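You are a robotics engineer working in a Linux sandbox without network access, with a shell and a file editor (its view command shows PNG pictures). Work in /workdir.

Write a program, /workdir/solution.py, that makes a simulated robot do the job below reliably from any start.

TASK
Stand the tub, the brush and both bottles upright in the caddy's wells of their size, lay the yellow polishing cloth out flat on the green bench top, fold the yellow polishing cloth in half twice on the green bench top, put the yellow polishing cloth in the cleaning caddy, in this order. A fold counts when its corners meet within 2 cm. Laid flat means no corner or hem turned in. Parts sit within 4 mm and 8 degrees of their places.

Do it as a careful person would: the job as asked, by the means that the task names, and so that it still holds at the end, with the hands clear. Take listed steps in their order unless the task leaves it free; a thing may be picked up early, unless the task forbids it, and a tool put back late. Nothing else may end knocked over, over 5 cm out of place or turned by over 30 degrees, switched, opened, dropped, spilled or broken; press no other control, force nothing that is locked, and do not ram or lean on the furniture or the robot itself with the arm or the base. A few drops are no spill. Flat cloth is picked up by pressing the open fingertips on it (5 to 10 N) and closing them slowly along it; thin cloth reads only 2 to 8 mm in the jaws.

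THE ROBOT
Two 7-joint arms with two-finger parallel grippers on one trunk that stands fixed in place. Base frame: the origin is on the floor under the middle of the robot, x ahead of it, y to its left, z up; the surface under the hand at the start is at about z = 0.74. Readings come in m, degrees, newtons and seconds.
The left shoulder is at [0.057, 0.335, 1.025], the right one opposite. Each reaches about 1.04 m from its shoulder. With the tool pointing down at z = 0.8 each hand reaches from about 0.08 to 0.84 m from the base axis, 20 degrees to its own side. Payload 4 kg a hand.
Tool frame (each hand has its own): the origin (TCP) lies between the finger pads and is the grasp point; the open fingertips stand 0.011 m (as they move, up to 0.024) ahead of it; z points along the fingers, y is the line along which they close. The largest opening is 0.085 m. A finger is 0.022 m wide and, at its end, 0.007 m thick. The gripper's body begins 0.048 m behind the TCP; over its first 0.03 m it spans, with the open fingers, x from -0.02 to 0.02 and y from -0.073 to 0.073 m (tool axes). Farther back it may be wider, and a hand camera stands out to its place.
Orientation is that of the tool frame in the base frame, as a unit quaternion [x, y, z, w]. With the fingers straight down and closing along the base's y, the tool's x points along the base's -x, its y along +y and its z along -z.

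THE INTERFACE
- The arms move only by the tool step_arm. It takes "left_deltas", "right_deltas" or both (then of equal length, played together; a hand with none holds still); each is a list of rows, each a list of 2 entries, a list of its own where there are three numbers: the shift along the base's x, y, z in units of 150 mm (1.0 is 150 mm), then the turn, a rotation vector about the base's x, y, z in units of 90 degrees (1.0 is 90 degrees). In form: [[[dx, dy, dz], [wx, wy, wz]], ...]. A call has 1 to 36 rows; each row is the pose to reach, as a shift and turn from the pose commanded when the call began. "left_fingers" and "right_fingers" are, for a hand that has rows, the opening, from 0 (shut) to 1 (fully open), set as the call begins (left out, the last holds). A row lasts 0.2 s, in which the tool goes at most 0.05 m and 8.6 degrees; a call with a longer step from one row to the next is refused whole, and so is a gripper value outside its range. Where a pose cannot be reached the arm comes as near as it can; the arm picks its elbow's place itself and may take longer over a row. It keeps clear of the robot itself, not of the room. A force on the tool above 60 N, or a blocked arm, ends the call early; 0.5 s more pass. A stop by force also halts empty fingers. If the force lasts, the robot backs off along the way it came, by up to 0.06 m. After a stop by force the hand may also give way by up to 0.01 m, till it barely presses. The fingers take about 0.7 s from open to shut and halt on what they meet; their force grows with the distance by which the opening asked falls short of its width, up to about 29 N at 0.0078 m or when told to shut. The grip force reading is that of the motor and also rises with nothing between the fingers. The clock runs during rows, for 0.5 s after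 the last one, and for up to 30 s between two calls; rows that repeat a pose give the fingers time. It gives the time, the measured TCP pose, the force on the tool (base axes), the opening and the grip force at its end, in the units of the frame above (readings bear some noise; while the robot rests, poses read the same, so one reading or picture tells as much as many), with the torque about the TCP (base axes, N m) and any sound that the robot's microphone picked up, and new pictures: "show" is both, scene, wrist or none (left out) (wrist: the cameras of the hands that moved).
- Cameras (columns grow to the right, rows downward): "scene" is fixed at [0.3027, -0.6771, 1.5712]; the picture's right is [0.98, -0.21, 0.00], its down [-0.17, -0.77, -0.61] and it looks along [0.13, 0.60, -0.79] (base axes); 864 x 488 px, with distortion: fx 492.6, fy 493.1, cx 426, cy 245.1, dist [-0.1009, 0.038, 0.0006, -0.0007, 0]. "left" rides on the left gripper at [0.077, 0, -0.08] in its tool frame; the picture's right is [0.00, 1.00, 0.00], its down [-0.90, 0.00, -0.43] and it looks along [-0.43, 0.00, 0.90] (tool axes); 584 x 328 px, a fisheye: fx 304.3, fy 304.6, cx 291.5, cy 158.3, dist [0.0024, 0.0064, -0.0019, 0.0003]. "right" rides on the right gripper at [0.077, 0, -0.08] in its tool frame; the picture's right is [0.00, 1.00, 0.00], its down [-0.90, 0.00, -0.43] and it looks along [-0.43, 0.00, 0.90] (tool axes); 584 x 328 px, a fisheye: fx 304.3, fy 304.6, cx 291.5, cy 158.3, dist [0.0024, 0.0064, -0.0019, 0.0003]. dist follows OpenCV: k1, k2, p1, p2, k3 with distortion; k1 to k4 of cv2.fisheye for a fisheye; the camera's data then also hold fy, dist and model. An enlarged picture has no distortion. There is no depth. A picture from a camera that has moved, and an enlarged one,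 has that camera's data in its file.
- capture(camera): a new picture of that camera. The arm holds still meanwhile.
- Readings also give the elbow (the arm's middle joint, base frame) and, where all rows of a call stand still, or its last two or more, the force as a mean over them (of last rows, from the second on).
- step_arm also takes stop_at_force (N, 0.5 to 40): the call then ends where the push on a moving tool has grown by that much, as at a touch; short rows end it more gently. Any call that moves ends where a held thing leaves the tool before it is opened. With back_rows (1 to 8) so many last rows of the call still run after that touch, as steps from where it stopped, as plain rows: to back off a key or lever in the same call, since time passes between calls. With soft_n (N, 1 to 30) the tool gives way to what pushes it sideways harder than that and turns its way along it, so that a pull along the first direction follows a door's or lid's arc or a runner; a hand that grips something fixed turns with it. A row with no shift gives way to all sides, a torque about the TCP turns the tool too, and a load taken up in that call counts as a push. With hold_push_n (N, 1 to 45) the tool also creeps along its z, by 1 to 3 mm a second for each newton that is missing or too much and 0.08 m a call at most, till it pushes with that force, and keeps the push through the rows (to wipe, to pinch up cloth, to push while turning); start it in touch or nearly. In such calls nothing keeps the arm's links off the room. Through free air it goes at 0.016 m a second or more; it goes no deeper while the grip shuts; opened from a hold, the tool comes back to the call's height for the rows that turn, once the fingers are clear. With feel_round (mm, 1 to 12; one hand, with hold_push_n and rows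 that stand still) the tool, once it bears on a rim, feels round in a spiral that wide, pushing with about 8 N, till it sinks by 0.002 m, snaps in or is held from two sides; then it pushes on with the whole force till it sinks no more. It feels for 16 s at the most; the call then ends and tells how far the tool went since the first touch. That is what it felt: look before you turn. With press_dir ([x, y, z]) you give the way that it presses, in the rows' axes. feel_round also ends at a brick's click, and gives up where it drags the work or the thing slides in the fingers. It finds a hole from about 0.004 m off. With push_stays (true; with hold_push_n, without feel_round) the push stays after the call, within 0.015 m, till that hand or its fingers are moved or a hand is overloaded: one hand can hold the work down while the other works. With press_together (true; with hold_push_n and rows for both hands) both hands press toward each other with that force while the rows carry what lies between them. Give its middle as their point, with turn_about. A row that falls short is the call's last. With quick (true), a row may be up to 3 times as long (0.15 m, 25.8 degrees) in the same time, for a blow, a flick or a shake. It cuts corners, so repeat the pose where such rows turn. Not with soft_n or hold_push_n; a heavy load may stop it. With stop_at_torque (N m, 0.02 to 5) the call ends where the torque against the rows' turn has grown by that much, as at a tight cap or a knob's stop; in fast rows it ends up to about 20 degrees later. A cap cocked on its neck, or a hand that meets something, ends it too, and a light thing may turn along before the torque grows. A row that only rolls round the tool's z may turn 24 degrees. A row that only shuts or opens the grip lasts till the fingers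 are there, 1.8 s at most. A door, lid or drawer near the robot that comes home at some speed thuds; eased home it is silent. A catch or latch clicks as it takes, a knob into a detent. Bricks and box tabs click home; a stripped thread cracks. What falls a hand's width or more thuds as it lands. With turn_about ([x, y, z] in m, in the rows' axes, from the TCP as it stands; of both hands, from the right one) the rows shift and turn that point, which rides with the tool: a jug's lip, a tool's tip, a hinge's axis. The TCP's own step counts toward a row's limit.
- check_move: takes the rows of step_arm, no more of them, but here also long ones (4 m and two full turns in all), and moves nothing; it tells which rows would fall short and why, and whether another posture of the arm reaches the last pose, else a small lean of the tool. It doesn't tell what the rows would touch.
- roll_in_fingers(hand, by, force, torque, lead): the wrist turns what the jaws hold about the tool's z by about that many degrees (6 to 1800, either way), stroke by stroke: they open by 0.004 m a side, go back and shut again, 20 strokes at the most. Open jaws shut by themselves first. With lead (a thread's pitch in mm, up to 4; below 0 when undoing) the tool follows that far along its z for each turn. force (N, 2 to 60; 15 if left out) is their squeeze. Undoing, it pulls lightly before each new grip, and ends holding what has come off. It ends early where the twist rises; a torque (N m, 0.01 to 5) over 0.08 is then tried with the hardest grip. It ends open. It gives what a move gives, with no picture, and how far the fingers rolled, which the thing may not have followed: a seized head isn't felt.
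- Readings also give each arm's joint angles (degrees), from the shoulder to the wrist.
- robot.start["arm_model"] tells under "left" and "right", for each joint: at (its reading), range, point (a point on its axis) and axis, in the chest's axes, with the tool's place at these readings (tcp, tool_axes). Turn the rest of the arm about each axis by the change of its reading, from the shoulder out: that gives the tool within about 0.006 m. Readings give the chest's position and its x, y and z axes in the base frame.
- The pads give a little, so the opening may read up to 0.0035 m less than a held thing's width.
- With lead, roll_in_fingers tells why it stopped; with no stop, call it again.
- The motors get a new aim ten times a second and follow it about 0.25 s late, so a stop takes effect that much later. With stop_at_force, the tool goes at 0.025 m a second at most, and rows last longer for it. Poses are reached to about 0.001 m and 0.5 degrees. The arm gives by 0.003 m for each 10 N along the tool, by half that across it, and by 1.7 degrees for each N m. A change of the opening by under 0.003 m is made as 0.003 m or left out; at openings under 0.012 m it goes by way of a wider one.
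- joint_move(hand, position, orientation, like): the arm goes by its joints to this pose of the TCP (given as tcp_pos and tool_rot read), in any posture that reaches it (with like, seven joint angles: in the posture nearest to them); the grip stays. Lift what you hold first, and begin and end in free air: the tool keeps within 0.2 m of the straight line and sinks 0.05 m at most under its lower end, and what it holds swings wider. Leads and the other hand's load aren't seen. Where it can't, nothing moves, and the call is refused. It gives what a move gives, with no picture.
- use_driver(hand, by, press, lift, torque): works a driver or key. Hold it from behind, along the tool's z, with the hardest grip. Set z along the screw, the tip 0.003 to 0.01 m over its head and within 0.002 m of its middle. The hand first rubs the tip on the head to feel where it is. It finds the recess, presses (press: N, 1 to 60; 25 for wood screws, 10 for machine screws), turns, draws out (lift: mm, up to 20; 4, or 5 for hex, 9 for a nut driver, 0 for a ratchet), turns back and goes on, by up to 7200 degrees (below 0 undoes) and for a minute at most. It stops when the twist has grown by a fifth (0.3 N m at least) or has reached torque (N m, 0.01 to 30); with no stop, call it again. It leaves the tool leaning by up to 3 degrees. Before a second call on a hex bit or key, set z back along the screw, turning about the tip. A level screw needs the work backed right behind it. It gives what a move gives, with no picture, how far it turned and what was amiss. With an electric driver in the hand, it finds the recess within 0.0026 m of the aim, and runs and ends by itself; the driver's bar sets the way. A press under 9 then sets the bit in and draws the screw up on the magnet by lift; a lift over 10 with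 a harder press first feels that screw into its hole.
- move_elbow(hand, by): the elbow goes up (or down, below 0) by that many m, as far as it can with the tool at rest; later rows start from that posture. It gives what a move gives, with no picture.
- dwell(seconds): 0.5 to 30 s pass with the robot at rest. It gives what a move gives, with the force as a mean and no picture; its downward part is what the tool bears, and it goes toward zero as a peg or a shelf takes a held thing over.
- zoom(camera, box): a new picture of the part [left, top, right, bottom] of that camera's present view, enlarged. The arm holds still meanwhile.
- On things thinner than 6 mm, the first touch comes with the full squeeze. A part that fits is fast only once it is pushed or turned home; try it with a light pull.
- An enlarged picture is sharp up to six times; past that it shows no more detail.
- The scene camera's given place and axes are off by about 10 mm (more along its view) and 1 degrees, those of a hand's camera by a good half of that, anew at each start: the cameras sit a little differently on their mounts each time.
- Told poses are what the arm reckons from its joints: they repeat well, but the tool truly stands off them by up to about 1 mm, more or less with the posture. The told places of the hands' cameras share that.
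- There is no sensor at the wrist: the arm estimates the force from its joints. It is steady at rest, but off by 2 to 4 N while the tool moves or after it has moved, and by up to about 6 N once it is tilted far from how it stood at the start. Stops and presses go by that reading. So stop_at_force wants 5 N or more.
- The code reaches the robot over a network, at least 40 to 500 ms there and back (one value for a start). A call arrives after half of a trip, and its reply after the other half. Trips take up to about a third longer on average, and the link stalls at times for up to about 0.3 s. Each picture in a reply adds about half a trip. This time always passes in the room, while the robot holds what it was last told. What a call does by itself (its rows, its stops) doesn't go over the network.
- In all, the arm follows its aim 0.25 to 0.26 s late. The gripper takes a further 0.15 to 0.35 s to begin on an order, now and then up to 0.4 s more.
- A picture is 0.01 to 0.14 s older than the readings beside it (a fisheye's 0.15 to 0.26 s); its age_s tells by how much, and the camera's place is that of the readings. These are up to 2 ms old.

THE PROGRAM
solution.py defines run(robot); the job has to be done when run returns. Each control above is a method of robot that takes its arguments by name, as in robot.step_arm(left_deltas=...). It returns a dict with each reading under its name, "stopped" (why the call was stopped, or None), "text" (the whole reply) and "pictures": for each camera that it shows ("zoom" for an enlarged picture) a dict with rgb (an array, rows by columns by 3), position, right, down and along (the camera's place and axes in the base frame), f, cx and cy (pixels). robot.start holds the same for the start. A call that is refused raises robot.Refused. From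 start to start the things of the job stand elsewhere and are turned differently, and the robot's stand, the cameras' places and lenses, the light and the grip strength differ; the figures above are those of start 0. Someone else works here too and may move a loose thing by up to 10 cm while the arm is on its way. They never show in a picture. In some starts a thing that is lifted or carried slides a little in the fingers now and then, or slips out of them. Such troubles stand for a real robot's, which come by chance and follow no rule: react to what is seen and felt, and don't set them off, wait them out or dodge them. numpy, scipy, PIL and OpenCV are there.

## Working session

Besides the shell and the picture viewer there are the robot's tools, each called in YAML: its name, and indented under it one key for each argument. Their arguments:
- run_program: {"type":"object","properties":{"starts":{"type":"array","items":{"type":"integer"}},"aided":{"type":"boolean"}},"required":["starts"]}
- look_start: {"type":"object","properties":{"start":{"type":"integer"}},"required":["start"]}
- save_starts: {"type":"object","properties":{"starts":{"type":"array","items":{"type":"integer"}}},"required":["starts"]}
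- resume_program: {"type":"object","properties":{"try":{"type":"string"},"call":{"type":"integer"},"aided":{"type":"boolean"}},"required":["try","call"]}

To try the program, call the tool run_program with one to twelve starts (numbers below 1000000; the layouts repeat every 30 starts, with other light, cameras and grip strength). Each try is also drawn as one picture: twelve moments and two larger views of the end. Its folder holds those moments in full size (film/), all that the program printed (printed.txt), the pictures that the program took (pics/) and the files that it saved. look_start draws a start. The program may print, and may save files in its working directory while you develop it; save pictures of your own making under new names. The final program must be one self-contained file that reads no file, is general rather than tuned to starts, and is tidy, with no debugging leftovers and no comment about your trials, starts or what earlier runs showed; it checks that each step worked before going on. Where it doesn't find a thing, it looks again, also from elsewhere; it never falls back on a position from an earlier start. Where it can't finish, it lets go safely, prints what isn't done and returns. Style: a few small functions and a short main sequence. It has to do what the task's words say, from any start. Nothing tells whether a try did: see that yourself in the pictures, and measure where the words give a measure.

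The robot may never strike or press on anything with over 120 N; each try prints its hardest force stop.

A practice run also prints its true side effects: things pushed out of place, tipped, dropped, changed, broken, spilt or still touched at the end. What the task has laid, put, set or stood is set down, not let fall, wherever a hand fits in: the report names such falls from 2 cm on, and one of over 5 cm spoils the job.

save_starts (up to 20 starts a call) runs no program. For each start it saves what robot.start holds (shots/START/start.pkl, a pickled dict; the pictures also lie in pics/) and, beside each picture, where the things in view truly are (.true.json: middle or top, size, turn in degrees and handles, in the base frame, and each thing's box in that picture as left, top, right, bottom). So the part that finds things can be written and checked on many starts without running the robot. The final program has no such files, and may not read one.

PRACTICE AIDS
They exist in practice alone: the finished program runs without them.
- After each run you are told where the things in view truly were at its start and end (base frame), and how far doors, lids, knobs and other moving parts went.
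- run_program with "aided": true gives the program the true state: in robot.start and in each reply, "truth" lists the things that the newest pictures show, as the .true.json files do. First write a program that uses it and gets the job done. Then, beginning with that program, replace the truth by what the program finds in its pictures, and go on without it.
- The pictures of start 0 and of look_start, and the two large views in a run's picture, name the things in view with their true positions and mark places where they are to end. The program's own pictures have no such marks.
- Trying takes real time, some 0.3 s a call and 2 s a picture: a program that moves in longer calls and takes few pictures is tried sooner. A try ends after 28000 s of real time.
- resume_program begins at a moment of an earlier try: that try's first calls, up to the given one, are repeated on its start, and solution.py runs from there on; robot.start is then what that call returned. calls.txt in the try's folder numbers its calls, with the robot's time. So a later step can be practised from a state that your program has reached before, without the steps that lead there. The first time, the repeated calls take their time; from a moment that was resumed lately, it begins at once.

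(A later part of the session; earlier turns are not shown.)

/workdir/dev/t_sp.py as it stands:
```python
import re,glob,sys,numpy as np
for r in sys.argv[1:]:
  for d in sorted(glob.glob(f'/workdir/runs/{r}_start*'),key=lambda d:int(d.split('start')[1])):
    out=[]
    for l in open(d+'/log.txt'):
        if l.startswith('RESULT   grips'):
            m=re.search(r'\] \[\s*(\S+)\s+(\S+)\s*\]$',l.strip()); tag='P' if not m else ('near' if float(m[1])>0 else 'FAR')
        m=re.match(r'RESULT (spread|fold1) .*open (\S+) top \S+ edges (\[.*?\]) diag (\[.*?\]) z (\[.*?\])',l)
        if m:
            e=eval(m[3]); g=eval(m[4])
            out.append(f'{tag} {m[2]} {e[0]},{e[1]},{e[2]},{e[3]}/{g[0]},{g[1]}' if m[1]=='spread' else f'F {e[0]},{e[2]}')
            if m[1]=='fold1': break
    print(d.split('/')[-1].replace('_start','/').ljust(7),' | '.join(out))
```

```bash
cd /workdir; cat src/f_cloth.py src/z_main.py; cat dev/build.sh
```

```text
# ---------------------------------------------------------------- handling cloth

def free_spot(picture, near):
    """Middle of the free stretch of bench, right of the caddy, that the cloth is worked on."""
    points = grid(np.array([0.5, -0.1]), 0.6, 0.005)
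    other = picture.clear * (1 - picture.mask("bench")) * (1 - cv2.dilate(np.uint8(cloth_mask(picture)), np.ones((13, 13))))
    other = cv2.morphologyEx(picture.sample(np.float32(other), points, BENCH), cv2.MORPH_OPEN, np.ones((3, 3)))
    free = (cv2.dilate(other, np.ones((81, 83))) < 0.5) & (points[..., 0] > 0.488) & (points[..., 1] < -0.06)
    return points[peak(points @ [-3, 1] - 9 * ~free)] if free.any() else near


def survey(rig, closest, z):
    """With the hands clear, the outline of the whole cloth from right above it. Also finds the free spot anew."""
    around, distance = rig.spot, 0.58
    rig.rise()
    for look in range(4):
        hand = HANDS[int(around[1] < 0.05)]
        rig.park(OTHER[hand])
        rig.swing(hand, viewpoint(hand, around, distance))
        outline, whole = search(rig, hand, around, lambda picture: trace_cloth(picture, z), "cloth", distance)
        if look == 0:
            rig.spot = free_spot(rig.picture, rig.spot)
        centre = (outline.min(axis=0) + outline.max(axis=0)) / 2
        if whole and norm(centre - around) < 0.08 and distance <= closest:
            break
        around, distance = centre, closest if whole else 0.6
        closest = max(closest, distance) if look else closest
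    return outline


def pinch(rig, grips, gap, push, thickness=0.0045, hold=0.0):
    """Press the open fingertips on the cloth, shut them along it and lift the pleats a little."""
    open_rise = 0.013 * (gap / OPEN) ** 2.6
    down = {hand: q + (thickness - open_rise + 0.011 * abs(np.sin(np.radians(q[4])))) * UP for hand, q in grips.items()}
    rig.move({hand: [q + 0.16 * UP, q + 0.02 * UP, q] for hand, q in down.items()}, gap=gap, step=0.045)
    if any(norm(rig.pose[hand][:2] - q[:2]) > 0.006 for hand, q in down.items()):
        raise Trouble("a hand did not reach the cloth")
    rig.shift(grips, hold_push_n=push, press_dir=[0, 0, -1], wait=3 + int(thickness / 0.01) * 3)
    rig.shift(grips, hold_push_n=push, press_dir=[0, 0, -1], gap=hold)
    rig.shift(grips, [0, 0, 0.012], gap=None if hold else 0)
    print("RESULT   pinched", [rig.gap(hand) for hand in grips])  # DEV
    if min(rig.gap(hand) for hand in grips) < 0.0012:
        raise Trouble("a pinch took no cloth")


def grip(hand, xy, heading, period=None):
    """A pose on the bench with both fingertips level; with a period, at the equivalent heading that is easiest."""
    return reachable(hand, pose(xy, BENCH, nearest(heading, easy_heading(hand, xy), period) if period else heading), True)


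def middle(rig):
    return (rig.pose["left"][:2] + rig.pose["right"][:2]) / 2


def carry(rig, way, line=None, slack=0.002, pitch=0, **options):
    """Take the point between the hands through (x, y, z, lean along x, lean along y).

    On the way to the second point the hands wheel round it, till the left lies toward the azimuth `line`.
    """
    arm = rig.pose["left"][:2] - middle(rig)
    turn = 0 if line is None else nearest(line - azimuth(arm), 0, 360)
    way = [np.r_[point, np.zeros(5 - len(point)), turn * (k > 0)] for k, point in enumerate(way)]
    way[1:2] = np.linspace(way[0], way[1], int(abs(turn) // 12) + 2)[1:]
    rig.move({hand: [leaned(pose(p[:2] + side * (norm(arm) - slack / 2) * unit(azimuth(arm) + p[5]), p[2],
                                 rig.pose[hand][3] + p[5], -side * pitch), p[3:5]) for p in way]
              for hand, side in zip(HANDS, (1, -1))}, **options)


def drag(rig, end, toward, hang, travel, leans, height, **options):
    """Lay hanging cloth down by drawing it over the surface, while the fingers trail by the first and last lean."""
    profile = ((0, hang + 0.05), (0, hang + 0.012), (0.3, hang - 0.012), (0.5, 0.8 * hang),
               (0.8, hang / 4 + height / 2), (0.94, height + 0.008), (1, height))
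    carry(rig, [(*(end - toward * travel * (1 - part)), BENCH + z, *(-toward * np.interp(part, [0.3, 0.9], leans)))
                for part, z in profile], slack=0, **options)


def slide(rig, by, z):
    """Move both hands, as upright as they can be, to this height and along the bench."""
    rig.move({hand: reachable(hand, pose(rig.pose[hand][:2] + by, z, rig.pose[hand][3]), True) for hand in HANDS}, step=0.01)


def trail(rig, hand):
    """Let the cloth hang from this hand alone, and lay it lengthwise across the free spot."""
    rig.shift([OTHER[hand]], gap=0.04)
    rig.park(OTHER[hand])
    start, end = rig.spot - [0.18, 0], rig.spot + [0.17, 0]
    heading = nearest(90, easy_heading(hand, end))
    rig.move({hand: [pose(rig.pose[hand][:2], 1.1, rig.pose[hand][3]), pose(start, 1.25, heading),
                     pose(start, 1.19, heading), pose(end, BENCH + 0.02, heading)]})
    rig.shift([hand], gap=0.04)


def let_go(rig):
    """After a mishap, lay down any cloth that is still held, and open the hands."""
    for hand in HANDS[::-1]:
        if 0.0005 < rig.gap(hand) < 0.015 and rig.pose[hand][2] > BENCH + 0.045:
            with suppress(Trouble):
                trail(rig, hand)
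    rig.shift(HANDS, gap=0.04)


# ---------------------------------------------------------------- spreading

def hand_points(q):
    return tcp(q) + rotation(q).apply([(0, 0.055, -0.07), (0, 0, -0.07), (0, -0.055, -0.07), (0.077, 0, -0.09)])


def feasible(rig, grips):
    """Whether the arms reach these grips, with the hands clear of each other and of the caddy."""
    points = [hand_points(q) for q in grips.values()]
    return (all(norm(a[:, None] - b).min() > 0.058 for a, b in combinations(points, 2))
            and np.vstack(points)[:, 1].max() < rig.spot[1] + 0.2
            and all(abs(q[4]) < 35 and abs(q[3] - easy_heading(hand, q[:2])) < 155 and in_reach(hand, q) for hand, q in grips.items()))


def corner_grips(hand, corner, toward):
    """Pinches whose pleats run along an edge of the corner, and their costs; best is the edge that points that way."""
    for k, side in enumerate(np.array([45, -45]) * np.sign(across(corner.inward) @ toward)):
        hem, edge = azimuth(corner.inward) + side, azimuth(corner.inward) - side
        for flip in (0, 180):
            q = grip(hand, corner.place + 0.009 * unit(hem) + 0.013 * unit(edge), hem + flip + 180 * (hand == "right"), 360)
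            yield 4e-4 * k + 1e-6 * flip + 5e-5 * abs(q[4]), q


def corner_pairs(outline):
    """Ways to lift the cloth by two corners: their cost, the grips and, if they end one hem, the way into the cloth."""
    mostly_open = cv2.contourArea(np.float32(outline)) > 0.55 * SIDE ** 2
    for pair in combinations(find_corners(outline), 2):
        a, b = sorted(pair, key=lambda corner: -corner.place @ unit(65))
        along, length = direction(a.place - b.place), norm(a.place - b.place)
        cost = a.flaw + b.flaw + 0.002 * (along[1] < 0.4) + 0.01 * (length > SIDE + 0.015)
        path = abs(nearest(a.index - b.index, 0, len(outline))) * 0.001
        if mostly_open and SIDE - 0.04 < length < path < min(1.08 * length, SIDE + 0.02):
            inward = across(along) * np.sign(across(along) @ (a.inward + b.inward))
            yield cost - 0.004 + 0.2 * max(SIDE - 0.012 - length, 0), {
                "left": grip("left", a.place - 0.014 * along + 0.013 * inward, azimuth(along) - 180, 360),
                "right": grip("right", b.place + 0.014 * along + 0.013 * inward, azimuth(along), 360)}, inward
            continue
        for (left_cost, left), (right_cost, right) in product(corner_grips("left", a, -along), corner_grips("right", b, along)):
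            yield cost + left_cost + right_cost, {"left": left, "right": right}, None


def stretch(rig):
    """Draw the hands apart till the cloth is taut, and bring them side by side. Returns by how much the span is short."""
    arm = rig.pose["left"][:2] - middle(rig)
    spare = np.r_[direction(arm) * max(0.4 * SIDE - norm(arm), 0), 0, 0, 0, 0]
    rig.move({"left": rig.pose["left"] + spare, "right": rig.pose["right"] - spare}, step=0.005, stop_at_force=6)
    half = norm(rig.pose["left"][:2] - middle(rig)) - 0.004
    print("RESULT   span %.3f" % (2 * half), [rig.gap(hand) for hand in HANDS])  # DEV
    if half < 0.1 or arm[1] < 0.4 * norm(arm):
        carry(rig, [(*middle(rig), 1.1), (*rig.spot, 1.1)], 90)
    else:
        rig.move({hand: pose(rig.spot + [0, side * half], 1.1, nearest(90, rig.pose[hand][3] + 90 - azimuth(arm)))
                  for hand, side in zip(HANDS, (1, -1))})
    return SIDE - 0.03 - 2 * half


def lay_out(rig, centre, way, hang):
    """Lay the hanging cloth down round a place, drawing it away from the robot (way 1) or toward it (-1)."""
    toward = np.array([way, 0])
    end = centre + toward * (SIDE / 2 - 0.012)
    drag(rig, end, toward, hang, abs(end[0] - np.clip(end[0] - 0.4 * way, 0.22, 0.74)), (30 * (way < 0), 0), 0.022)
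    slide(rig, -0.004 * toward, BENCH + 0.0055)
    rig.shift(HANDS, gap=0.04)
    slide(rig, 0.045 * toward, BENCH + 0.0055)


def fetch(rig, outline):
    """Take the cloth with one hand, well clear of the caddy's items, and trail it across the free spot."""
    locate_caddy(rig)
    inside = outline + 0.02 * (outline.mean(axis=0) - outline) / norm(outline.mean(axis=0) - outline)[:, None]
    room = np.min([norm(inside - rig.caddy.well(item)) for item in ITEMS], axis=0)
    xy = inside[np.argmax(np.minimum(room, 0.12) - 0.1 * norm(inside - rig.spot) + 0.01 * np.random.rand(len(inside)))]
    hand = HANDS[int(xy[1] < 0)]
    rig.park(OTHER[hand])
    pinch(rig, {hand: grip(hand, xy, rig.caddy.turn + 90, 180)}, 0.04, 7, RIM - BENCH + 0.006)
    trail(rig, hand)


def spread(rig, outline):
    """Lift the cloth by the best two corners and lay it out again."""
    rig.spreads += 1
    options = [option for option in corner_pairs(outline) if feasible(rig, option[1])]
    if not options:
        return fetch(rig, outline)
    _, grips, inward = min(options, key=lambda option: option[0] + 0.0005 * max(rig.spreads - 2, 0) * np.random.rand())
    print("RESULT   grips", rig.spot, np.round(grips["left"], 3).tolist(), np.round(grips["right"], 3).tolist(), inward)  # DEV
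    pinch(rig, grips, 0.04, 7)
    carry(rig, [(*middle(rig), 0.9), (*rig.spot, 1.1)], None if inward is None else 90)
    if inward is None:
        lay_out(rig, rig.spot - [0, min(stretch(rig) / 2, 0.045)], 1, 0.25)
    else:
        lay_out(rig, rig.spot, -np.sign(inward[0]), 0.28)


def smooth(rig, outline):
    """Stroke each corner outward with shut fingers, while the other hand holds the cloth down."""
    corners = fit_quad(outline).facing(90)
    for ends in (corners[::2], corners[1::2]):
        def at(hand, inside, z):
            tip, opposite = ends if hand == "left" else ends[::-1]
            q = grip(hand, tip + inside * direction(opposite - tip), azimuth(opposite - tip) + 90, 180)
            return q + (z + 0.011 * abs(np.sin(np.radians(q[4])))) * UP

        rig.move({hand: [at(hand, 0.06, 0.17), at(hand, 0.06, 0.02)] for hand in HANDS}, gap=0)
        rig.move({"left": [at("left", 0.06, 0.0035), at("left", 0.008, 0.0035), at("left", 0.008, 0.0015), at("left", 0.008, 0.0015)],
                  "right": [at("right", 0.06, 0.0015), at("right", 0.06, 0.0015), at("right", 0.06, 0.0035), at("right", 0, 0.0035)]}, step=0.008)
        rig.rise(z=BENCH + 0.17)


# ---------------------------------------------------------------- folding and stowing

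FIRST_SPINE, SECOND_SPINE = 70, 135     # the ways that the folds come to face


def drape(rig, end, facing, hang, travel, leans, height):
    """Lift the pinched line till the halves hang together, lay them down with the fold facing that way, and let go."""
    toward, top = unit(facing), BENCH + hang + 0.05
    line = nearest(facing + 90, 90)
    carry(rig, [(*middle(rig), top), (*(end - toward * travel), top, *(-toward * leans[0]))], line, step=0.025)
    print("RESULT   hanging", [rig.gap(hand) for hand in HANDS]); rig.look("right")  # DEV
    drag(rig, end, toward, hang, travel, leans, height, step=0.02)
    rig.shift(HANDS, gap=0.025)
    rig.move({hand: np.r_[q[:3] - rotation(q).apply([0, 0, 0.07]), q[3:]] for hand, q in rig.pose.items()}, step=0.02)


def fold_once(rig, outline):
    left, right = fit_quad(outline).facing(90).reshape(2, 2, 2).mean(axis=1)
    along = direction(right - left)
    pinch(rig, {"left": grip("left", left + 0.0155 * along, azimuth(along)),
                "right": grip("right", right - 0.0155 * along, azimuth(along))}, 0.04, 7)
    drape(rig, rig.spot + [0.015, 0.095], FIRST_SPINE, 0.14, 0.26, (20, 0), 0.014)


def fold_again(rig, outline):
    spine, hems = fit_quad(outline).facing(FIRST_SPINE).reshape(2, 2, 2)
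    along = across(direction(spine[0] - spine[1]))
    left = spine.mean(axis=0)
    right = left - along * (along @ (left - hems.mean(axis=0)))
    pinch(rig, {"left": grip("left", left - 0.0175 * along, azimuth(along)),
                "right": grip("right", right + 0.0165 * along, azimuth(along) - 180)}, 0.08, 8, 0.005)
    drape(rig, rig.spot, SECOND_SPINE, 0.12, 0.21, (40, 45), 0.02)


def stow(rig, outline):
    """Take the folded cloth along its last fold and lay it in the caddy's compartment."""
    locate_caddy(rig)
    right, left = fit_quad(outline).facing(SECOND_SPINE)[1::-1]
    along = direction(left - right)
    inward = -0.035 * across(along)
    pinch(rig, {"left": grip("left", left - 0.0195 * along + inward, azimuth(along)),
                "right": grip("right", right + 0.0195 * along + inward, azimuth(along) - 180)}, OPEN, 10, 0.009)
    toward = -unit(rig.caddy.turn)
    end = rig.caddy.place(-0.02, 0.042)
    carry(rig, [(*middle(rig), 0.97), (*(end - 0.145 * toward), 0.97, *(-30 * toward))], rig.caddy.turn + 90, step=0.03)
    print("RESULT   hanging", [rig.gap(hand) for hand in HANDS]); rig.look("right")  # DEV
    drag(rig, end, toward, 0.088, 0.145, (30, 0), 0.014, pitch=8, step=0.015)
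    rig.shift(HANDS, gap=0.03, wait=2)
    rig.shift(HANDS, [*(0.05 * toward), -0.003], step=0.01)


# ---------------------------------------------------------------- the cloth from heap to caddy

def lies_as(outline, short, long, flaw):
    """Whether the outline is a neat rectangle of that size: layers that do not meet make it larger or ragged."""
    quad = fit_quad(outline)
    return np.abs(np.sort(quad.sides) - [short, short, long, long] - 0.002).max() < 0.012 and quad.flaws.max() < flaw


def in_compartment(rig, outline):
    locate_caddy(rig)
    local = (outline - rig.caddy.place(0, 0.034)) @ np.transpose([unit(rig.caddy.turn), unit(rig.caddy.turn + 90)])
    print("RESULT   in caddy", np.int32(local.min(axis=0) * 1000), np.int32(local.max(axis=0) * 1000))  # DEV
    return np.abs(local).max() < 0.115


def stow_cloth(rig):
    """Look at the cloth after each step; go on if the step worked, and else go back as far as need be."""
    steps = [(spread, None), (smooth, (SIDE, SIDE, 0.026)), (fold_once, (SIDE, SIDE, 0.009)),
             (fold_again, (SIDE / 2, SIDE, 0.01)), (stow, (SIDE / 2, SIDE / 2, 0.01))]
    last, repeats = 0, 0
    for _ in range(40):
        outline = survey(rig, 0.58 if last < 3 else 0.36, BENCH + (0.003, 0.003, 0.003, 0.006, 0.01)[last])
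        quad = fit_quad(outline); print("RESULT after", steps[last][0].__name__, rig.robot.n, np.int32(quad.sides * 1000), np.int32(quad.flaws * 1000), rig.robot.cloth())  # DEV
        if last == 4 and lies_as(outline, SIDE / 2, SIDE / 2, 0.014) and in_compartment(rig, outline):
            return
        stage = max(k for k, (_, shape) in enumerate(steps[:last + 2])
                    if not shape or lies_as(outline, *shape) and (k != last or repeats < 1))
        last, repeats = stage, (repeats + 1) * (stage == last)
        try:
            steps[stage][0](rig, outline)
        except Trouble as trouble:
            print("Trying again:", trouble)
            let_go(rig)
    raise Trouble("the cloth's steps kept failing")


# ---------------------------------------------------------------- the job

def run(robot):
    rig = Rig(robot)
    to_do = ["standing the items in their wells", "laying out, folding and stowing the cloth"]
    try:
        for hand in HANDS:
            rig.park(hand)
        for hand in HANDS[::-1]:
            calibrate(rig, hand)
        stow_items(rig)
        to_do.pop(0)
        stow_cloth(rig)
        print("The items stand in their wells and the folded cloth lies in the caddy.")
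    except (Trouble, robot.Refused) as trouble:
        print(f"Not done: {'; '.join(to_do)} ({trouble}).")
    with suppress(Trouble, robot.Refused):
        let_go(rig)
        rig.rise()
#!/bin/bash
# build.sh [main file] : debug build ; build.sh final
cd /workdir
if [ "$1" = final ]; then cat src/[a-z]_*.py | grep -v '# *DEV$' > solution.py; else cat src/[a-z]_*.py $1 dev/dbg.py > solution.py; fi
python3 -m py_compile solution.py
```

```bash
cd /workdir; cat dev/common.py; echo ------------; cat dev/e28.py
```

```text
def see(rig, tag, closest=.58, z=.003):
    outline = survey(rig, closest, BENCH + z); quad = fit_quad(outline)
    print("RESULT", tag, rig.robot.n, np.int32(quad.sides * 1000), np.int32(quad.flaws * 1000), rig.robot.cloth()); return outline
def m(rig, tag, u=None):
    rig.robot.capture(camera="scene") if u is not False else None
    th = [t for t in rig.robot.truth or [] if 'own_corners' in t]
    if not th: rig.look("right")
    if not [t for t in rig.robot.truth or [] if 'own_corners' in t]: return
    print("PHASE", tag, rig.robot.n, corners_now(rig).tolist(), [rig.gap(h) for h in HANDS], [rig.reply[h + "_gripper_force"] for h in HANDS], [np.round(rig.pose[h][:3], 4).tolist() for h in HANDS])
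def begin(robot):
    rig, st = quick_start(robot)
    if (st, 'left') not in MOUNTS:
        for hand in HANDS[::-1]: calibrate(rig, hand)
        print("MOUNT", {(st, h): np.round(rig.mount[h], 5).tolist() for h in HANDS})
    return rig, st
def right_grips(b, v):
    ib = azimuth(b.inward)
    for flip in (0, 180):
        xy, h, final = b.place + v[0] * unit(ib - 45) + v[1] * unit(ib + 45), ib - 135, 0
        q = grip("right", xy, h + flip, 360)
        yield 1e-5 * flip + 5e-5 * abs(q[4]), q, final + flip
def left_grips(a):
    ia = azimuth(a.inward)
    for k, side in enumerate((-45, 45)):
        for flip in (0, 180):
            q = grip("left", a.place + 0.009 * unit(ia + side) + 0.013 * unit(ia - side), ia + side + flip, 360)
            yield 4e-4 * k + 1e-6 * flip + 5e-5 * abs(q[4]), q, -90 + 90 * k + flip
def pass1(rig, outline, v):
    rig.spreads += 1; options = []
    for pair in combinations(find_corners(outline), 2):
        a, b = sorted(pair, key=lambda corner: -corner.place @ unit(65))
        along, length = direction(a.place - b.place), norm(a.place - b.place)
        cost = a.flaw + b.flaw + 0.002 * (along[1] < 0.4) + 0.02 * length + 0.1 * (length < 0.11)
        for l, r in product(left_grips(a), right_grips(b, v)):
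            if feasible(rig, {"left": l[1], "right": r[1]}): options.append((cost + l[0] + r[0], l, r))
    _, l, r = min(options, key=lambda o: o[0])
    C = corners_now(rig)
    print("RESULT   grips", rig.spot, np.round(l[1], 3).tolist(), l[2], np.round(r[1], 3).tolist(), r[2], [int(np.argmin(norm(C[:, :2] - q[:2]))) for q in (l[1], r[1])])
    pinch(rig, {"left": l[1], "right": r[1]}, 0.04, 7)
    carry(rig, [(*middle(rig), 0.9), (*rig.spot, 1.1)])
    arm = rig.pose["left"][:2] - middle(rig); half = norm(arm)
    ends = {hand: rig.spot + [0, side * max(half, .09)] for hand, side in zip(HANDS, (1, -1))}
    final = {hand: nearest(o[2], easy_heading(hand, ends[hand]), 360) for hand, o in zip(HANDS, (l, r))}
    if abs(final["left"] - rig.pose["left"][3]) > 180: final["left"] = nearest(final["left"], rig.pose["left"][3], 360)
    if abs(final["right"] - rig.pose["right"][3]) > 180: final["right"] = nearest(final["right"], rig.pose["right"][3], 360)
    spare = np.r_[direction(arm) * max(0.1 - norm(arm), 0), 0, 0, 0, 0]
    rig.move({"left": rig.pose["left"] + spare, "right": rig.pose["right"] - spare}, step=0.01)
    half = norm(rig.pose["left"][:2] - middle(rig))
    rig.move({hand: pose(rig.spot + [0, side * half], 1.1, final[hand]) for hand, side in zip(HANDS, (1, -1))})
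    rig.move({hand: pose(rig.spot + [0, side * max(half, .12)], 1.1, final[hand]) for hand, side in zip(HANDS, (1, -1))}, step=.005, stop_at_force=6)
    print("RESULT   span %.3f" % norm(rig.pose["left"][:2] - rig.pose["right"][:2]), final, [rig.gap(hand) for hand in HANDS])
    lay_out(rig, rig.spot - [0, .02], 1, 0.25)
def transfer(rig, outline, leans, tag, caddy):
    if caddy: locate_caddy(rig)
    right, left = fit_quad(outline).facing(SECOND_SPINE)[1::-1]
    along = direction(left - right); inward = -.035 * across(along)
    m(rig, tag + " before", None if caddy else False)
    pinch(rig, {"left": grip("left", left - 0.0195 * along + inward, azimuth(along)), "right": grip("right", right + 0.0195 * along + inward, azimuth(along) - 180)}, OPEN, 10, 0.009, 1e-6)
    m(rig, tag + " pinched")
    if caddy: toward = -unit(rig.caddy.turn); end = rig.caddy.place(-0.035, 0.042); z = .97
    else: toward = unit(135); end = rig.spot - .02 * toward; z = .9
    carry(rig, [(*middle(rig), z), (*(end - 0.145 * toward), z, *(-leans[0] * toward))], azimuth(toward) - 90, step=0.03)
    m(rig, tag + " hang")
    drag(rig, end, toward, .088, 0.145, leans, 0.01 + .004 * caddy, pitch=8 * caddy, step=0.015)
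    m(rig, tag + " laid")
    rig.shift(HANDS, gap=0.04, wait=2)
    m(rig, tag + " open")
    rig.shift(HANDS, [*(0.04 * toward), .004], step=0.01)
def to_strip(robot):
    rig, st = begin(robot); outline = see(rig, "heap")
    for n in range(4):
        try: pass1(rig, outline, (.026, .012)) if n == 0 else spread(rig, outline)
        except Trouble as t: print("Trying again", t); let_go(rig)
        outline = see(rig, "spread")
        if n and lies_as(outline, SIDE, SIDE, .012) and fit_quad(outline).sides.min() > .304: break
    else: raise Trouble("not flat")
    fold_once(rig, outline)
    return rig, st, see(rig, "fold1", .36, .006)
def pinch2(rig, grips, gap, push, thickness):
    """grips: contact point of the lowest fingertip edge"""
    rise = 0.013 * (gap / OPEN) ** 2.6; down = {}
    for hand, q in grips.items():
        t = np.radians(q[4]); side = np.sign(t) * min(abs(t) / .2, 1) * .011
        down[hand] = q + np.r_[(side * np.cos(t) + rise * np.sin(t)) * unit(q[3]), thickness + side * np.sin(t) - rise * np.cos(t), 0, 0, 0]
    rig.move({hand: [q + 0.16 * UP, q + 0.02 * UP, q] for hand, q in down.items()}, gap=gap, step=0.045)
    rig.shift(grips, hold_push_n=push, wait=3)
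    rig.shift(grips, hold_push_n=push, gap=0)
    rig.shift(grips, [0, 0, 0.012])
    print("RESULT   pinched", [rig.gap(hand) for hand in grips])
def carry2(rig, way, pitches, line=None, slack=0.002, **options):
    arm = rig.pose["left"][:2] - middle(rig)
    turn = 0 if line is None else nearest(line - azimuth(arm), 0, 360)
    way = [np.r_[point, np.zeros(5 - len(point)), turn * (k > 0)] for k, point in enumerate(way)]
    way[1:2] = np.linspace(way[0], way[1], int(abs(turn) // 12) + 2)[1:]
    rig.move({hand: [leaned(pose(p[:2] + side * (norm(arm) - slack / 2) * unit(azimuth(arm) + p[5]), p[2], rig.pose[hand][3] + p[5], pitch), p[3:5]) for p in way]
              for hand, side, pitch in zip(HANDS, (1, -1), pitches)}, **options)
------------
def edge_grips(left, right, a, centre, inset):
    v = direction(left - right); v = across(a) * np.sign(across(a) @ v); hem = (left + right) / 2; w = v @ (left - right) / 2 - inset; at = hem + (centre + .0015) * a
    return {"left": grip("left", at + w * v, azimuth(v)), "right": grip("right", at - w * v, azimuth(v) - 180)}
def stroke(rig, e, a, z):
    v = direction(rig.pose["left"][:2] - rig.pose["right"][:2]); ends = {"left": e + .06 * v, "right": e - .06 * v}; head = {h: rig.pose[h][3] for h in HANDS}
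    def at(hand, d, z):
        q = grip(hand, ends[hand] + d * a, head[hand]); return q + (z + .011 * abs(np.sin(np.radians(q[4])))) * UP
    rig.move({hand: [at(hand, -.055, .045)] for hand in HANDS}, gap=0, wait=2)
    rig.move({hand: [at(hand, d, h) for d, h in ((-.045, .013), (-.018, z + .002), (.0, z), (.004, z), (.008, z + .004), (.008, .05))] for hand in HANDS}, step=.008)
def mr(rig, tag):
    rig.look("right"); m(rig, tag, False)
def lay_near(rig, centre, lean):
    toward = np.array([-1, 0]); end = centre + toward * (SIDE / 2 - 0.012); low = .0055 + .02 * np.sin(np.radians(lean))
    drag(rig, end, toward, .28, abs(end[0] - np.clip(end[0] + 0.4, 0.22, 0.74)), (30, -lean), 0.022)
    def slide(by, z): rig.move({hand: reachable(hand, leaned(pose(rig.pose[hand][:2] + by, z, rig.pose[hand][3]), lean * toward), True) for hand in HANDS}, step=0.01)
    slide(-0.004 * toward, BENCH + low)
    rig.shift(HANDS, gap=0.04, wait=1)
    rig.shift(HANDS, [0, 0, .04], step=.015)
def near_pass(rig, outline, lean):
    options = [o for o in corner_pairs(outline) if feasible(rig, o[1]) and o[2] is not None and o[2][0] > .7]
    if not options: raise Trouble("no near hem")
    _, grips, inward = min(options, key=lambda option: option[0])
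    print("RESULT   grips", rig.spot, np.round(grips["left"], 3).tolist(), np.round(grips["right"], 3).tolist(), inward)
    pinch(rig, grips, 0.04, 7)
    carry(rig, [(*middle(rig), 0.9), (*rig.spot, 1.1)], 90)
    lay_near(rig, rig.spot, lean)
def to_strip(robot, rig, lean):
    outline = see(rig, "heap")
    for n in range(3):
        if cv2.contourArea(np.float32(outline)) < .75 * SIDE ** 2: pass1(rig, outline, (.026, .012)); outline = see(rig, "spread")
    near_pass(rig, outline, lean); outline = see(rig, "spread")
    fold_once(rig, outline)
    return see(rig, "fold1", .36, .006)
def tilt(grips, lean): return {h: leaned(q, lean) for h, q in grips.items()}
def flip(rig, outline, bias, roll):
    far, S, Cn, Cf = fit_quad(outline).facing(FIRST_SPINE); a = direction(far - S); v = across(a)
    m(rig, "f2 before", False)
    pinch(rig, tilt(edge_grips(S, Cn, a, .016, .017), roll * a), .04, 8, .005, 1e-6)
    mr(rig, "f2 pinched")
    p0 = middle(rig); travel = .24; R = travel / 2
    carry(rig, [(*(p0 + travel * t * a), BENCH + z * R) for t, z in ((.1, .45), (.3, .75), (.6, .75), (.85, .45))], slack=0, step=.02, wait=1)
    corner = min(find_corners(trace_cloth(rig.look("right"), BENCH + .003)[0]), key=lambda c: norm(c.place - Cf + .015 * a)).place
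    print("RESULT   aim", np.round(1000 * np.array([a, v]) @ (corner - Cf), 1))
    end = corner + (bias - .0445) * a + .0135 * v + middle(rig) - rig.pose["right"][:2]
    carry(rig, [(*end, BENCH + .02)] * 2, slack=0, step=.02)
    rig.shift(HANDS, gap=.06, wait=2); rig.shift(HANDS, [0, 0, .045], step=.015, wait=2)
    stroke(rig, end + .044 * a, a, .0085)
def pinch3(rig, grips, gap, push, thickness, approach, hold):
    open_rise = 0.013 * (gap / OPEN) ** 2.6
    down = {hand: q + (thickness - open_rise + 0.011 * abs(np.sin(np.radians(q[4])))) * UP for hand, q in grips.items()}
    off = np.r_[approach, 0, 0, 0, 0]
    rig.move({hand: [q + off + 0.16 * UP, q + off + 0.02 * UP, q + off + .003 * UP] for hand, q in down.items()}, gap=gap, step=0.045)
    rig.move(down, step=.008)
    rig.shift(grips, hold_push_n=push, press_dir=[0, 0, -1], wait=3)
    mr(rig, "f2 hpress")
    rig.shift(grips, hold_push_n=push, press_dir=[0, 0, -1], gap=hold)
    with suppress(Trouble): rig.shift(grips, [0, 0, 0.012])
def hem_stow(rig, outline, G, centre, hold, lean=35, height=.029, opening=.05):
    C = fit_quad(outline).facing(FIRST_SPINE); a = direction(C[0] - C[1]); v = across(a); locate_caddy(rig)
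    grips = edge_grips(C[0] - .003 * v, C[3], -a, centre, .018)
    print("RESULT   hem grips", [np.round(q, 3).tolist() for q in grips.values()])
    pinch3(rig, grips, G, 10, .009, -.022 * a, hold)
    rig.look("left"); m(rig, "f2 lpinched", False); mr(rig, "f2 tpinched")
    toward = unit(rig.caddy.turn); hang = .158 - (centre + G / 2 - .007) + .004; end = rig.caddy.place(hang - .082, .04); travel = hang + .016; side = -8 * across(toward)
    with suppress(Trouble): carry(rig, [(*middle(rig), BENCH + .04), (*(middle(rig) - .04 * a), BENCH + hang - .01), (*(middle(rig) - .07 * a), .93)], slack=0, step=0.025)
    mr(rig, "f2 tlift")
    carry(rig, [(*middle(rig), .95), (*(end - travel * toward), .95)], azimuth(toward) + 90, slack=0, step=0.03)
    mr(rig, "f2 thang")
    profile = ((0, hang + 0.045, 0), (0, hang + 0.012, 0), (0.3, hang - 0.012, 0), (0.5, 0.8 * hang, .3), (0.8, hang / 4 + height / 2, 1), (0.94, height + .008, 1), (1, height, 1))
    carry(rig, [(*(end - toward * travel * (1 - part)), BENCH + z, *((side + lean * toward) * s)) for part, z, s in profile], slack=0, step=.015)
    mr(rig, "f2 tlaid")
    if lean: rig.shift(HANDS, gap=opening, wait=2)
    else:
        rig.shift(HANDS, hold_push_n=6, press_dir=[0, 0, -1], wait=3)
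        rig.shift(HANDS, [*(G / 2 * toward), 0], hold_push_n=6, press_dir=[0, 0, -1], gap=G, step=.011, wait=1)
    mr(rig, "f2 topen")
    rig.shift(HANDS, [0, 0, .05], step=0.015)
    outline = see(rig, "stow", .36, .012); m(rig, "f2 tdone", False)
    in_compartment(rig, outline)
def wall_stow(rig, outline, hold, last):
    C = fit_quad(outline).facing(FIRST_SPINE); locate_caddy(rig); a = direction(C[0] - C[1]); far = unit(rig.caddy.turn)
    with suppress(Trouble): pinch(rig, edge_grips(C[1], C[2], a, .035, .018), OPEN, 10, .009, hold)
    mr(rig, "f2 tpinched")
    half = norm(rig.pose["left"][:2] - middle(rig))
    def at(x, z, side):
        xy = rig.caddy.place(x, .04); right = xy - half * across(far)
        lean = next((l for l in (f * far - side * across(far) for f in np.arange(0, 50, 1.)) if in_reach("right", leaned(pose(right, BENCH + z), l))), 50 * far)
        return (*xy, BENCH + z, *lean)
    way = [at(*p) for p in ((.122, .16, -8), (.122, .112, -8), (.09, .098, -8), (last + .032, .06, 0), (last + .008, .026, 8), (last, .014, 8))]
    print("RESULT   leans", np.int32(way)[:, 3:].tolist())
    way[-1] = np.add(way[-1], [0, 0, .02 * np.sin(np.radians(way[-1][3])), 0, 0])
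    carry(rig, [(*middle(rig), .93), np.add(way[0], [0, 0, .04, 0, 0]), way[0]], azimuth(far) + 90, slack=0, step=0.03)
    mr(rig, "f2 thang")
    carry(rig, way[1:], slack=0, step=.015)
    mr(rig, "f2 tlaid")
    rig.shift(HANDS, gap=0.04, wait=2)
    mr(rig, "f2 topen")
    rig.shift(HANDS, [0, 0, .016], step=0.01)
    rig.shift(HANDS, [*(-0.05 * far), 0], step=0.01)
    outline = see(rig, "stow", .36, .012); m(rig, "f2 tdone", False)
    in_compartment(rig, outline)
def run(robot):
    rig, st = begin(robot)
    f, *p = {4: (wall_stow, .012, .028), 5: (wall_stow, 1e-6, .022), 8: (wall_stow, .012, .022), 9: (wall_stow, 1e-6, .028), 11: (wall_stow, .012, .028), 17: (wall_stow, 1e-6, .028), 23: (wall_stow, .012, .022),
             6: (hem_stow, .07, .043, .012), 7: (hem_stow, .08, .048, .012), 12: (hem_stow, .07, .043, .0135), 13: (hem_stow, .08, .048, .0135), 15: (hem_stow, .07, .043, .0105)}[st]
    print("RESULT variant", f.__name__, p)
    outline = to_strip(robot, rig, 15)
    flip(rig, outline, .005, 1.5)
    outline = see(rig, "fold2", .36, .008); m(rig, "f2 done", False)
    f(rig, outline, *p)
```

```bash
cd /workdir; python3 dev/t_fl.py 041; python3 dev/t_sp.py 041; cat dev/dbg.py; ls; ls dev
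```

```text
== 4 ['wall_stow [0.012, 0.028]'] []
   before  a [   2   -2 -316 -310] v [ 0  0  1 -1] z [3 1 1 3] max 317
   pinched a [ -14  -17 -299 -302] v [-7 -6  3 -1] z [ 3  1  9 23] max 289 hand -298 g4.9/33 8.4/33
   done    a [-14 -17 -18 -12] v [ -8  -7  -5 -10] z [ 3  1 15 12] max 14
   tpinched a [-41 -44 -54 -39] v [ -6  -6 -10  -8] z [ 3  1 14 13] max 17 hand -131 g12.9/4 11.9/1
   thang   a [96 97 71 94] v [-80 -77 -86 -80] z [64 63 89 66] max 30 hand 0 g12.9/4 11.9/0
   tlaid   a [75 77 64 67] v [-80 -77 -83 -77] z [32 32 28 40] max 14
   topen   a [75 77 65 67] v [-80 -77 -83 -77] z [32 32 28 39] max 13
   tdone   a [75 77 66 68] v [-80 -77 -82 -77] z [32 32 28 39] max 12
== 5 ['wall_stow [1e-06, 0.022]'] []
   before  a [   3   -3 -319 -315] v [-3  3  2 -2] z [1 1 1 1] max 321
   pinched a [ -12  -16 -303 -303] v [-5  1  3 -3] z [ 1  1  8 23] max 291 hand -298 g4.4/43 9.7/34
   done    a [-11 -15 -19 -12] v [-9 -2  0 -4] z [ 2  1 15 13] max 17
   tpinched a [-48 -51 -60 -50] v [-11  -3  -4  -6] z [ 2  1 16 15] max 19 hand -125 g26.0/4 34.8/4
   thang   a [ 99 100  66  94] v [-71 -66 -73 -67] z [55 54 88 60] max 42 hand 0 g6.4/43 8.4/37
   tlaid   a [80 80 72 76] v [-71 -67 -74 -66] z [33 29 22 39] max 19
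   topen   a [79 80 73 76] v [-68 -64 -71 -63] z [33 29 22 38] max 18
   tdone   a [79 80 73 75] v [-68 -64 -71 -63] z [33 29 22 38] max 18
== 6 ['hem_stow [0.07, 0.043, 0.012]'] []
   before  a [   3   -3 -317 -314] v [-2  2  1 -1] z [1 1 1 1] max 319
   pinched a [ -12  -14 -310 -296] v [-1  4  5 -3] z [ 1  1  6 11] max 297 hand -296 g7.7/20 2.6/19
   done    a [-10 -12 -14 -10] v [-3  3  3  0] z [ 2  1 16 13] max 15
   hpress  a [-10 -12 -10  -6] v [-3  3  2 -1] z [1 0 3 2] max 6
   lpinched a [-26 -22 -42 -26] v [-2  7  2  1] z [1 1 8 7] max 22
   tpinched a [-26 -22 -42 -26] v [-2  7  2  1] z [1 1 8 7] max 22 hand -47 g13.1/3 13.1/4
   tlift   a [ -71 -111 -111 -107] v [136 124   7  75] z [  1   1 179  81] max 223
   thang   a [205 205  11 202] v [-73 -84 -73  19] z [  5   5 199   8] max 219 hand 0 g13.4/0 13.1/3
== 7 ['hem_stow [0.08, 0.048, 0.012]'] []
   before  a [   4   -4 -317 -313] v [-2  2  1 -1] z [1 1 1 1] max 320
   pinched a [ -13  -17 -299 -300] v [-5 -1  4 -2] z [ 1  1  9 16] max 288 hand -298 g4.8/33 8.4/27
   done    a [-11 -16 -12  -7] v [-6  0  2 -3] z [ 2  1 13 16] max 18
   hpress  a [-11 -16 -10  -1] v [-6  0  2 -3] z [1 0 3 1] max 15
   lpinched a [-45 -47 -49 -41] v [-3  4  2 -4] z [1 1 6 1] max 11
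   tpinched a [-45 -47 -49 -41] v [-3  4  2 -4] z [1 1 6 1] max 11 hand -55 g12.5/3 12.0/2
   tlift   a [-121 -122 -121 -118] v [-2  5  2 -3] z [176 174 186 173] max 14
   thang   a [17 18  6 19] v [-74 -66 -69 -74] z [193 192 204 191] max 14 hand 0 g11.5/1 11.5/0
   tlaid   a [18 19  6 19] v [-74 -66 -69 -75] z [13 11 30 22] max 23
   topen   a [64 59 60 64] v [-62 -58 -66 -68] z [ 7  5 11  8] max 11
   tdone   a [64 59 60 64] v [-62 -58 -66 -68] z [ 7  5 11  8] max 11
== 8 ['wall_stow [0.012, 0.022]'] []
   before  a [   1   -1 -321 -314] v [-1  1  0  0] z [2 1 1 2] max 322
   pinched a [ -18  -21 -300 -299] v [-8 -6  2  0] z [ 2  1 10 16] max 282 hand -298 g6.8/33 4.0/39
   done    a [-14 -17 -13 -14] v [ -9  -7 -12 -11] z [ 3  1 14 12] max 14
   tpinched a [-52 -55 -53 -54] v [ -9  -7 -12 -11] z [ 3  1 16 13] max 15 hand -132 g12.4/3 10.8/0
   thang   a [85 85 75 75] v [-74 -72 -79 -77] z [75 75 85 85] max 25 hand 0 g12.0/2 10.8/0
   tlaid   a [80 78 76 76] v [-77 -75 -79 -77] z [ 7  5 20 18] max 15
   topen   a [80 79 77 77] v [-77 -75 -79 -77] z [ 7  5 20 18] max 15
   tdone   a [80 79 77 77] v [-77 -75 -79 -77] z [ 7  5 20 18] max 15
== 9 ['wall_stow [1e-06, 0.028]'] []
   before  a [   3   -3 -320 -314] v [-1  1  2 -2] z [2 1 1 1] max 322
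   pinched a [ -12  -17 -304 -303] v [-1  1  3 -3] z [ 2  1  7 22] max 291 hand -299 g5.9/13 10.4/33
   done    a [-11 -17  -8  -8] v [-4 -1  8  4] z [ 3  1 14 13] max 17
   tpinched a [-52 -59 -51 -51] v [-2  0  6  5] z [ 3  1 14 13] max 16 hand -125 g8.1/18 7.0/26
   thang   a [83 83 74 79] v [-78 -73 -77 -74] z [77 77 86 81] max 29 hand 0 g8.1/17 7.0/25
   tlaid   a [78 74 76 76] v [-84 -78 -76 -77] z [12  7 22 20] max 15
   topen   a [78 74 76 77] v [-84 -78 -76 -77] z [11  6 21 19] max 15
   tdone   a [77 73 72 76] v [-82 -78 -77 -75] z [ 7  5 18 17] max 13
== 11 ['wall_stow [0.012, 0.028]'] []
   before  a [   0    0 -317 -313] v [-3  3  1 -1] z [1 1 1 1] max 317
   pinched a [ -18  -18 -310 -307] v [-1  4  7  1] z [ 1  1  6 15] max 292 hand -302 g3.6/23 11.2/23
   done    a [-17 -15 -11 -11] v [-5 -1  8 -1] z [ 2  1 15 12] max 19
   tpinched a [-53 -52 -49 -50] v [ 3  7 12  6] z [ 2  1 13 12] max 14 hand -118 g13.2/5 12.0/2
   thang   a [76 83 67 74] v [-78 -73 -72 -75] z [84 77 93 86] max 27 hand 0 g13.7/5 11.5/1
   tlaid   a [71 73 64 67] v [-75 -69 -66 -70] z [26 28 33 33] max 13
   topen   a [72 73 65 67] v [-75 -69 -66 -70] z [26 28 33 33] max 13
   tdone   a [72 73 65 67] v [-75 -69 -65 -70] z [25 28 33 32] max 14
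== 12 ['hem_stow [0.07, 0.043, 0.0135]'] []
   before  a [   2   -2 -319 -315] v [-2  2  2 -2] z [1 1 1 1] max 321
   pinched a [ -16  -19 -299 -299] v [-13  -9   3  -3] z [ 1  1  9 15] max 283 hand -298 g4.7/28 3.5/28
   done    a [ -9 -13 -19 -14] v [-14  -9 -10 -16] z [ 2  1 13 17] max 17
   hpress  a [ -8 -13 -16  -8] v [-14  -9 -10 -15] z [1 0 3 3] max 9
   lpinched a [-22 -25 -45 -25] v [-11  -7 -12 -14] z [ 2  1  6 10] max 23
   tpinched a [-22 -25 -45 -26] v [-11  -7 -12 -13] z [ 2  1  6 10] max 23 hand -57 g12.0/1 13.5/3
   tlift   a [ -94  -92 -115  -97] v [ 68 102 -11  63] z [  5   2 180  85] max 212
== 13 ['hem_stow [0.08, 0.048, 0.0135]'] []
   before  a [   2   -2 -320 -315] v [-2  2  1 -1] z [1 1 1 1] max 322
   pinched a [ -13  -16 -302 -303] v [1 5 0 1] z [ 1  1  8 16] max 290 hand -301 g5.9/23 5.3/14
   done    a [-11 -15 -17 -16] v [ 0  4 -3 -4] z [ 3  1 15 13] max 16
   hpress  a [-11 -15 -15 -13] v [ 0  4 -3 -4] z [1 0 3 2] max 8
   lpinched a [-47 -48 -53 -50] v [ 0  5 -3 -5] z [2 1 6 2] max 10
   tpinched a [-47 -48 -53 -50] v [ 0  5 -3 -5] z [2 1 6 2] max 10 hand -62 g14.3/4 14.0/1
   tlift   a [ -65  -70 -117 -108] v [21 23 -5 46] z [  2   1 181 109] max 188
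   thang   a [203 204   9  83] v [-56 -57 -78 -21] z [  6   5 200 126] max 197 hand 0 g14.3/4 13.6/0
   tlaid   a [-45 -51  13 -76] v [-55 -56 -74   3] z [ 6  5 28  7] max 118
   topen   a [-45 -51  44 -76] v [-55 -56 -72   4] z [6 5 5 8] max 141
   tdone   a [-45 -51  44 -76] v [-55 -56 -72   4] z [6 5 5 8] max 141
== 15 ['hem_stow [0.07, 0.043, 0.0105]'] []
   before  a [   2   -2 -318 -314] v [-2  2  1 -1] z [1 1 1 1] max 320
   pinched a [ -14  -17 -301 -302] v [-5 -1  3  0] z [ 1  1  8 14] max 289 hand -299 g11.5/22 8.5/23
   done    a [-12 -15 -19 -18] v [-7 -1 -2 -8] z [ 2  1 15 14] max 15
   hpress  a [-11 -15 -16 -13] v [-7 -1 -2 -9] z [1 0 3 2] max 8
   lpinched a [-22 -23 -37 -23] v [-3  1 -2 -6] z [ 2  1  7 10] max 16
   tpinched a [-22 -23 -37 -23] v [-3  1 -2 -6] z [ 2  1  7 10] max 16 hand -55 g14.4/12 12.6/6
   tlift   a [-111 -110 -111 -100] v [-2  6 -1 -4] z [156 152 179 168] max 27
   thang   a [34 39 11 23] v [-72 -63 -71 -74] z [176 171 199 187] max 29 hand 0 g14.4/13 11.8/5
   tlaid   a [31 46 17 33] v [-71 -60 -72 -73] z [ 5  5 28 18] max 38
   topen   a [57 69 42 56] v [-72 -63 -75 -76] z [ 6  5 10 15] max 29
   tdone   a [57 69 42 56] v [-72 -63 -75 -76] z [ 6  5 10 15] max 29
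== 17 ['wall_stow [1e-06, 0.028]'] []
   before  a [   2   -2 -320 -315] v [-2  2  2 -2] z [2 1 3 1] max 322
   pinched a [ -14  -18 -299 -299] v [-5 -2  2 -4] z [ 2  1 10 15] max 285 hand -298 g7.3/35 3.9/40
   done    a [ -9 -12 -15 -11] v [-5 -2 -4 -9] z [ 2  1 14 16] max 16
   tpinched a [-39 -42 -54 -41] v [ 3  5 -4  1] z [ 3  1 15 16] max 20 hand -132 g7.6/27 7.6/24
   thang   a [95 98 71 88] v [-69 -62 -79 -72] z [65 62 89 72] max 34 hand 0 g7.6/25 7.3/23
   tlaid   a [77 78 74 74] v [-71 -66 -77 -72] z [29 28 23 35] max 13
   topen   a [77 78 75 73] v [-72 -67 -78 -73] z [29 28 25 35] max 11
   tdone   a [77 78 75 73] v [-72 -67 -78 -73] z [29 28 25 35] max 11
== 23 ['wall_stow [0.012, 0.022]'] []
   before  a [   2   -2 -319 -315] v [-2  2  1 -1] z [1 1 1 1] max 321
   pinched a [ -19  -21 -302 -302] v [-10  -6   1  -2] z [ 1  1 10 16] max 284 hand -300 g7.7/33 4.6/43
   done    a [-16 -19 -23 -21] v [-11  -7 -16 -18] z [ 2  1 15 15] max 18
   tpinched a [-41 -46 -57 -48] v [-10  -6 -18 -17] z [ 3  1 14 14] max 21 hand -136 g11.5/4 11.9/6
   thang   a [98 97 67 91] v [-81 -76 -86 -83] z [62 63 93 69] max 43 hand 0 g11.5/2 12.3/7
   tlaid   a [83 83 74 79] v [-83 -79 -90 -84] z [27 23 19 31] max 14
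   topen   a [83 83 74 79] v [-82 -79 -90 -84] z [27 23 20 31] max 14
   tdone   a [83 83 74 79] v [-82 -79 -90 -84] z [27 23 20 31] max 14
041/4   P 0.91 309,308,204,285/343,427 | near 0.97 303,305,307,311/438,428 | F 4,6
041/5   P 0.96 311,314,301,295/438,426 | near 0.98 311,312,307,313/442,436 | F 7,6
041/6   P 0.96 313,313,302,297/442,424 | near 0.98 310,312,307,313/442,435 | F 6,3
041/7   P 0.97 307,316,307,293/441,423 | near 1.0 308,314,307,312/442,434 | F 8,5
041/8   P 0.95 309,314,301,297/441,422 | near 0.96 302,312,299,311/436,429 | F 3,6
041/9   P 0.95 311,314,300,294/437,425 | near 0.99 309,313,306,313/442,435 | F 5,6
041/11  P 0.95 312,313,295,297/434,426 | near 0.98 306,310,302,313/437,433 | F 5,4
041/12  P 0.96 314,315,300,294/438,426 | near 0.99 308,314,306,312/441,435 | F 6,6
041/13  P 0.91 310,314,263,292/412,420 | near 0.99 310,313,308,315/444,436 | F 6,5
041/15  P 0.95 312,313,295,296/439,421 | near 0.99 311,313,309,313/444,437 | F 6,5
041/17  P 0.96 312,312,302,296/439,425 | near 0.98 309,312,306,313/440,436 | F 5,7
041/23  P 0.94 310,315,277,297/425,422 | near 0.99 310,314,309,313/445,435 | F 6,4
# ---- development only
import pickle, time, builtins
np.set_printoptions(precision=4, suppress=True, linewidth=200)
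_log = open('log.txt', 'a'); _t0 = time.time()
def print(*a): builtins.print(*a, file=_log, flush=True)
class Spy:
    def __init__(s, robot): s.r = robot; s.start = robot.start; s.Refused = robot.Refused; s.n = 0; s.calls = 0; s.truth = None
    def cloth(s):
        th = [t for t in s.truth or [] if 'own_corners' in t]
        if not th: return ''
        C = np.array(th[0]['own_corners']); d = lambda a, b: int(1000 * norm(C[a] - C[b]))
        return f"TRUE open {th[0]['lies_open']} top {th[0]['top_z']} edges {[d(k, k - 1) for k in range(4)]} diag {[d(0, 2), d(1, 3)]} z {np.int32(C[:, 2] * 1000 - 740.5).tolist()}"
    def __getattr__(s, name):
        import sys
        def call(**kw):
            f = sys._getframe(1); chain = []
            while f and f.f_code.co_name != 'run': chain.append(f.f_code.co_name); f = f.f_back
            chain = [c for c in chain if c not in ('move', 'shift', 'look', '<lambda>', '<genexpr>', '<listcomp>', '<dictcomp>')][:2] or ['run']
            try: r = getattr(s.r, name)(**kw)
            except s.Refused as e: print('REFUSED', name, chain, e); raise
            s.calls += 1
            if name in ('capture', 'zoom'):
                p = next(iter(r['pictures'].values())); s.n += 1; s.truth = r.get('truth'); rig = sys._getframe(1).f_locals.get('self'); h = kw['camera']
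                pickle.dump({'pic': p, 'truth': s.truth, 'mount': rig.mount[h] if rig else None, 'gap': rig.gap(h) if rig else None}, open('%03d_%s.pkl' % (s.n, chain[0]), 'wb'))
                th = [t for t in s.truth or [] if 'own_corners' in t]
                print(f'#{s.calls} pic', s.n, h, chain, *([th[0]['own_corners'], th[0]['top_z'], th[0]['lies_open']] if th else []))
            else:
                hands = [h for h in HANDS if h + '_deltas' in kw or kw.get('hand') == h]
                extra = [l for l in r['text'].split('\n') if not l.startswith(('left_', 'right_', 'chest', 't:', 'left joints', 'right joints', 'stops so far'))]
                print(f"#{s.calls} {time.time()-_t0:.0f}s t={r['t']}", chain, name[0], *[f"| {h[0]} {np.round(r[h+'_tcp_pos'],4)} F{r[h+'_wrist_force']} g{r[h+'_finger_gap']*1000:.1f}/{r[h+'_gripper_force']:.0f} q{np.round(r[h+'_joint angles']).astype(int).tolist()}".replace(', ', ',') for h in hands])
                if extra: print('   TEXT', extra)
            return r
        return call
_run = run
def run(robot):
    try: _run(Spy(robot))
    except Exception:
        import traceback; print(traceback.format_exc()); print('RESULT CRASH')
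__pycache__
dev
layouts.txt
pics
runs
shots
solution.py
src
start0
base.py
base2.py
base3.py
build.sh
colstat.py
common.py
corners.py
crop.py
dbg.py
e1.py
e10.py
e11.py
e12.py
e13.py
e14.py
e15.py
e16.py
e17.py
e18.py
e19.py
e2.py
e20.py
e21.py
e22.py
e23.py
e24.py
e25.py
e26.py
e27.py
e28.py
e3.py
e4.py
e5.py
e6.py
e7.py
e8.py
e9.py
grips.py
known.py
labels.py
lib.py
lib13.py
mock.py
mounts014.pkl
phs.py
res.sh
sheet.py
src_027
src_028
src_029
t2.py
t3.py
t_aim.py
t_aim2.py
t_cal.py
t_cloth.py
t_cn.py
t_exp.py
t_f2.py
t_f3.py
t_fl.py
t_g.py
t_item.py
t_mock.py
t_off.py
t_pairs.py
t_ph.py
t_q7.py
t_rad.py
t_sp.py
top.py
```

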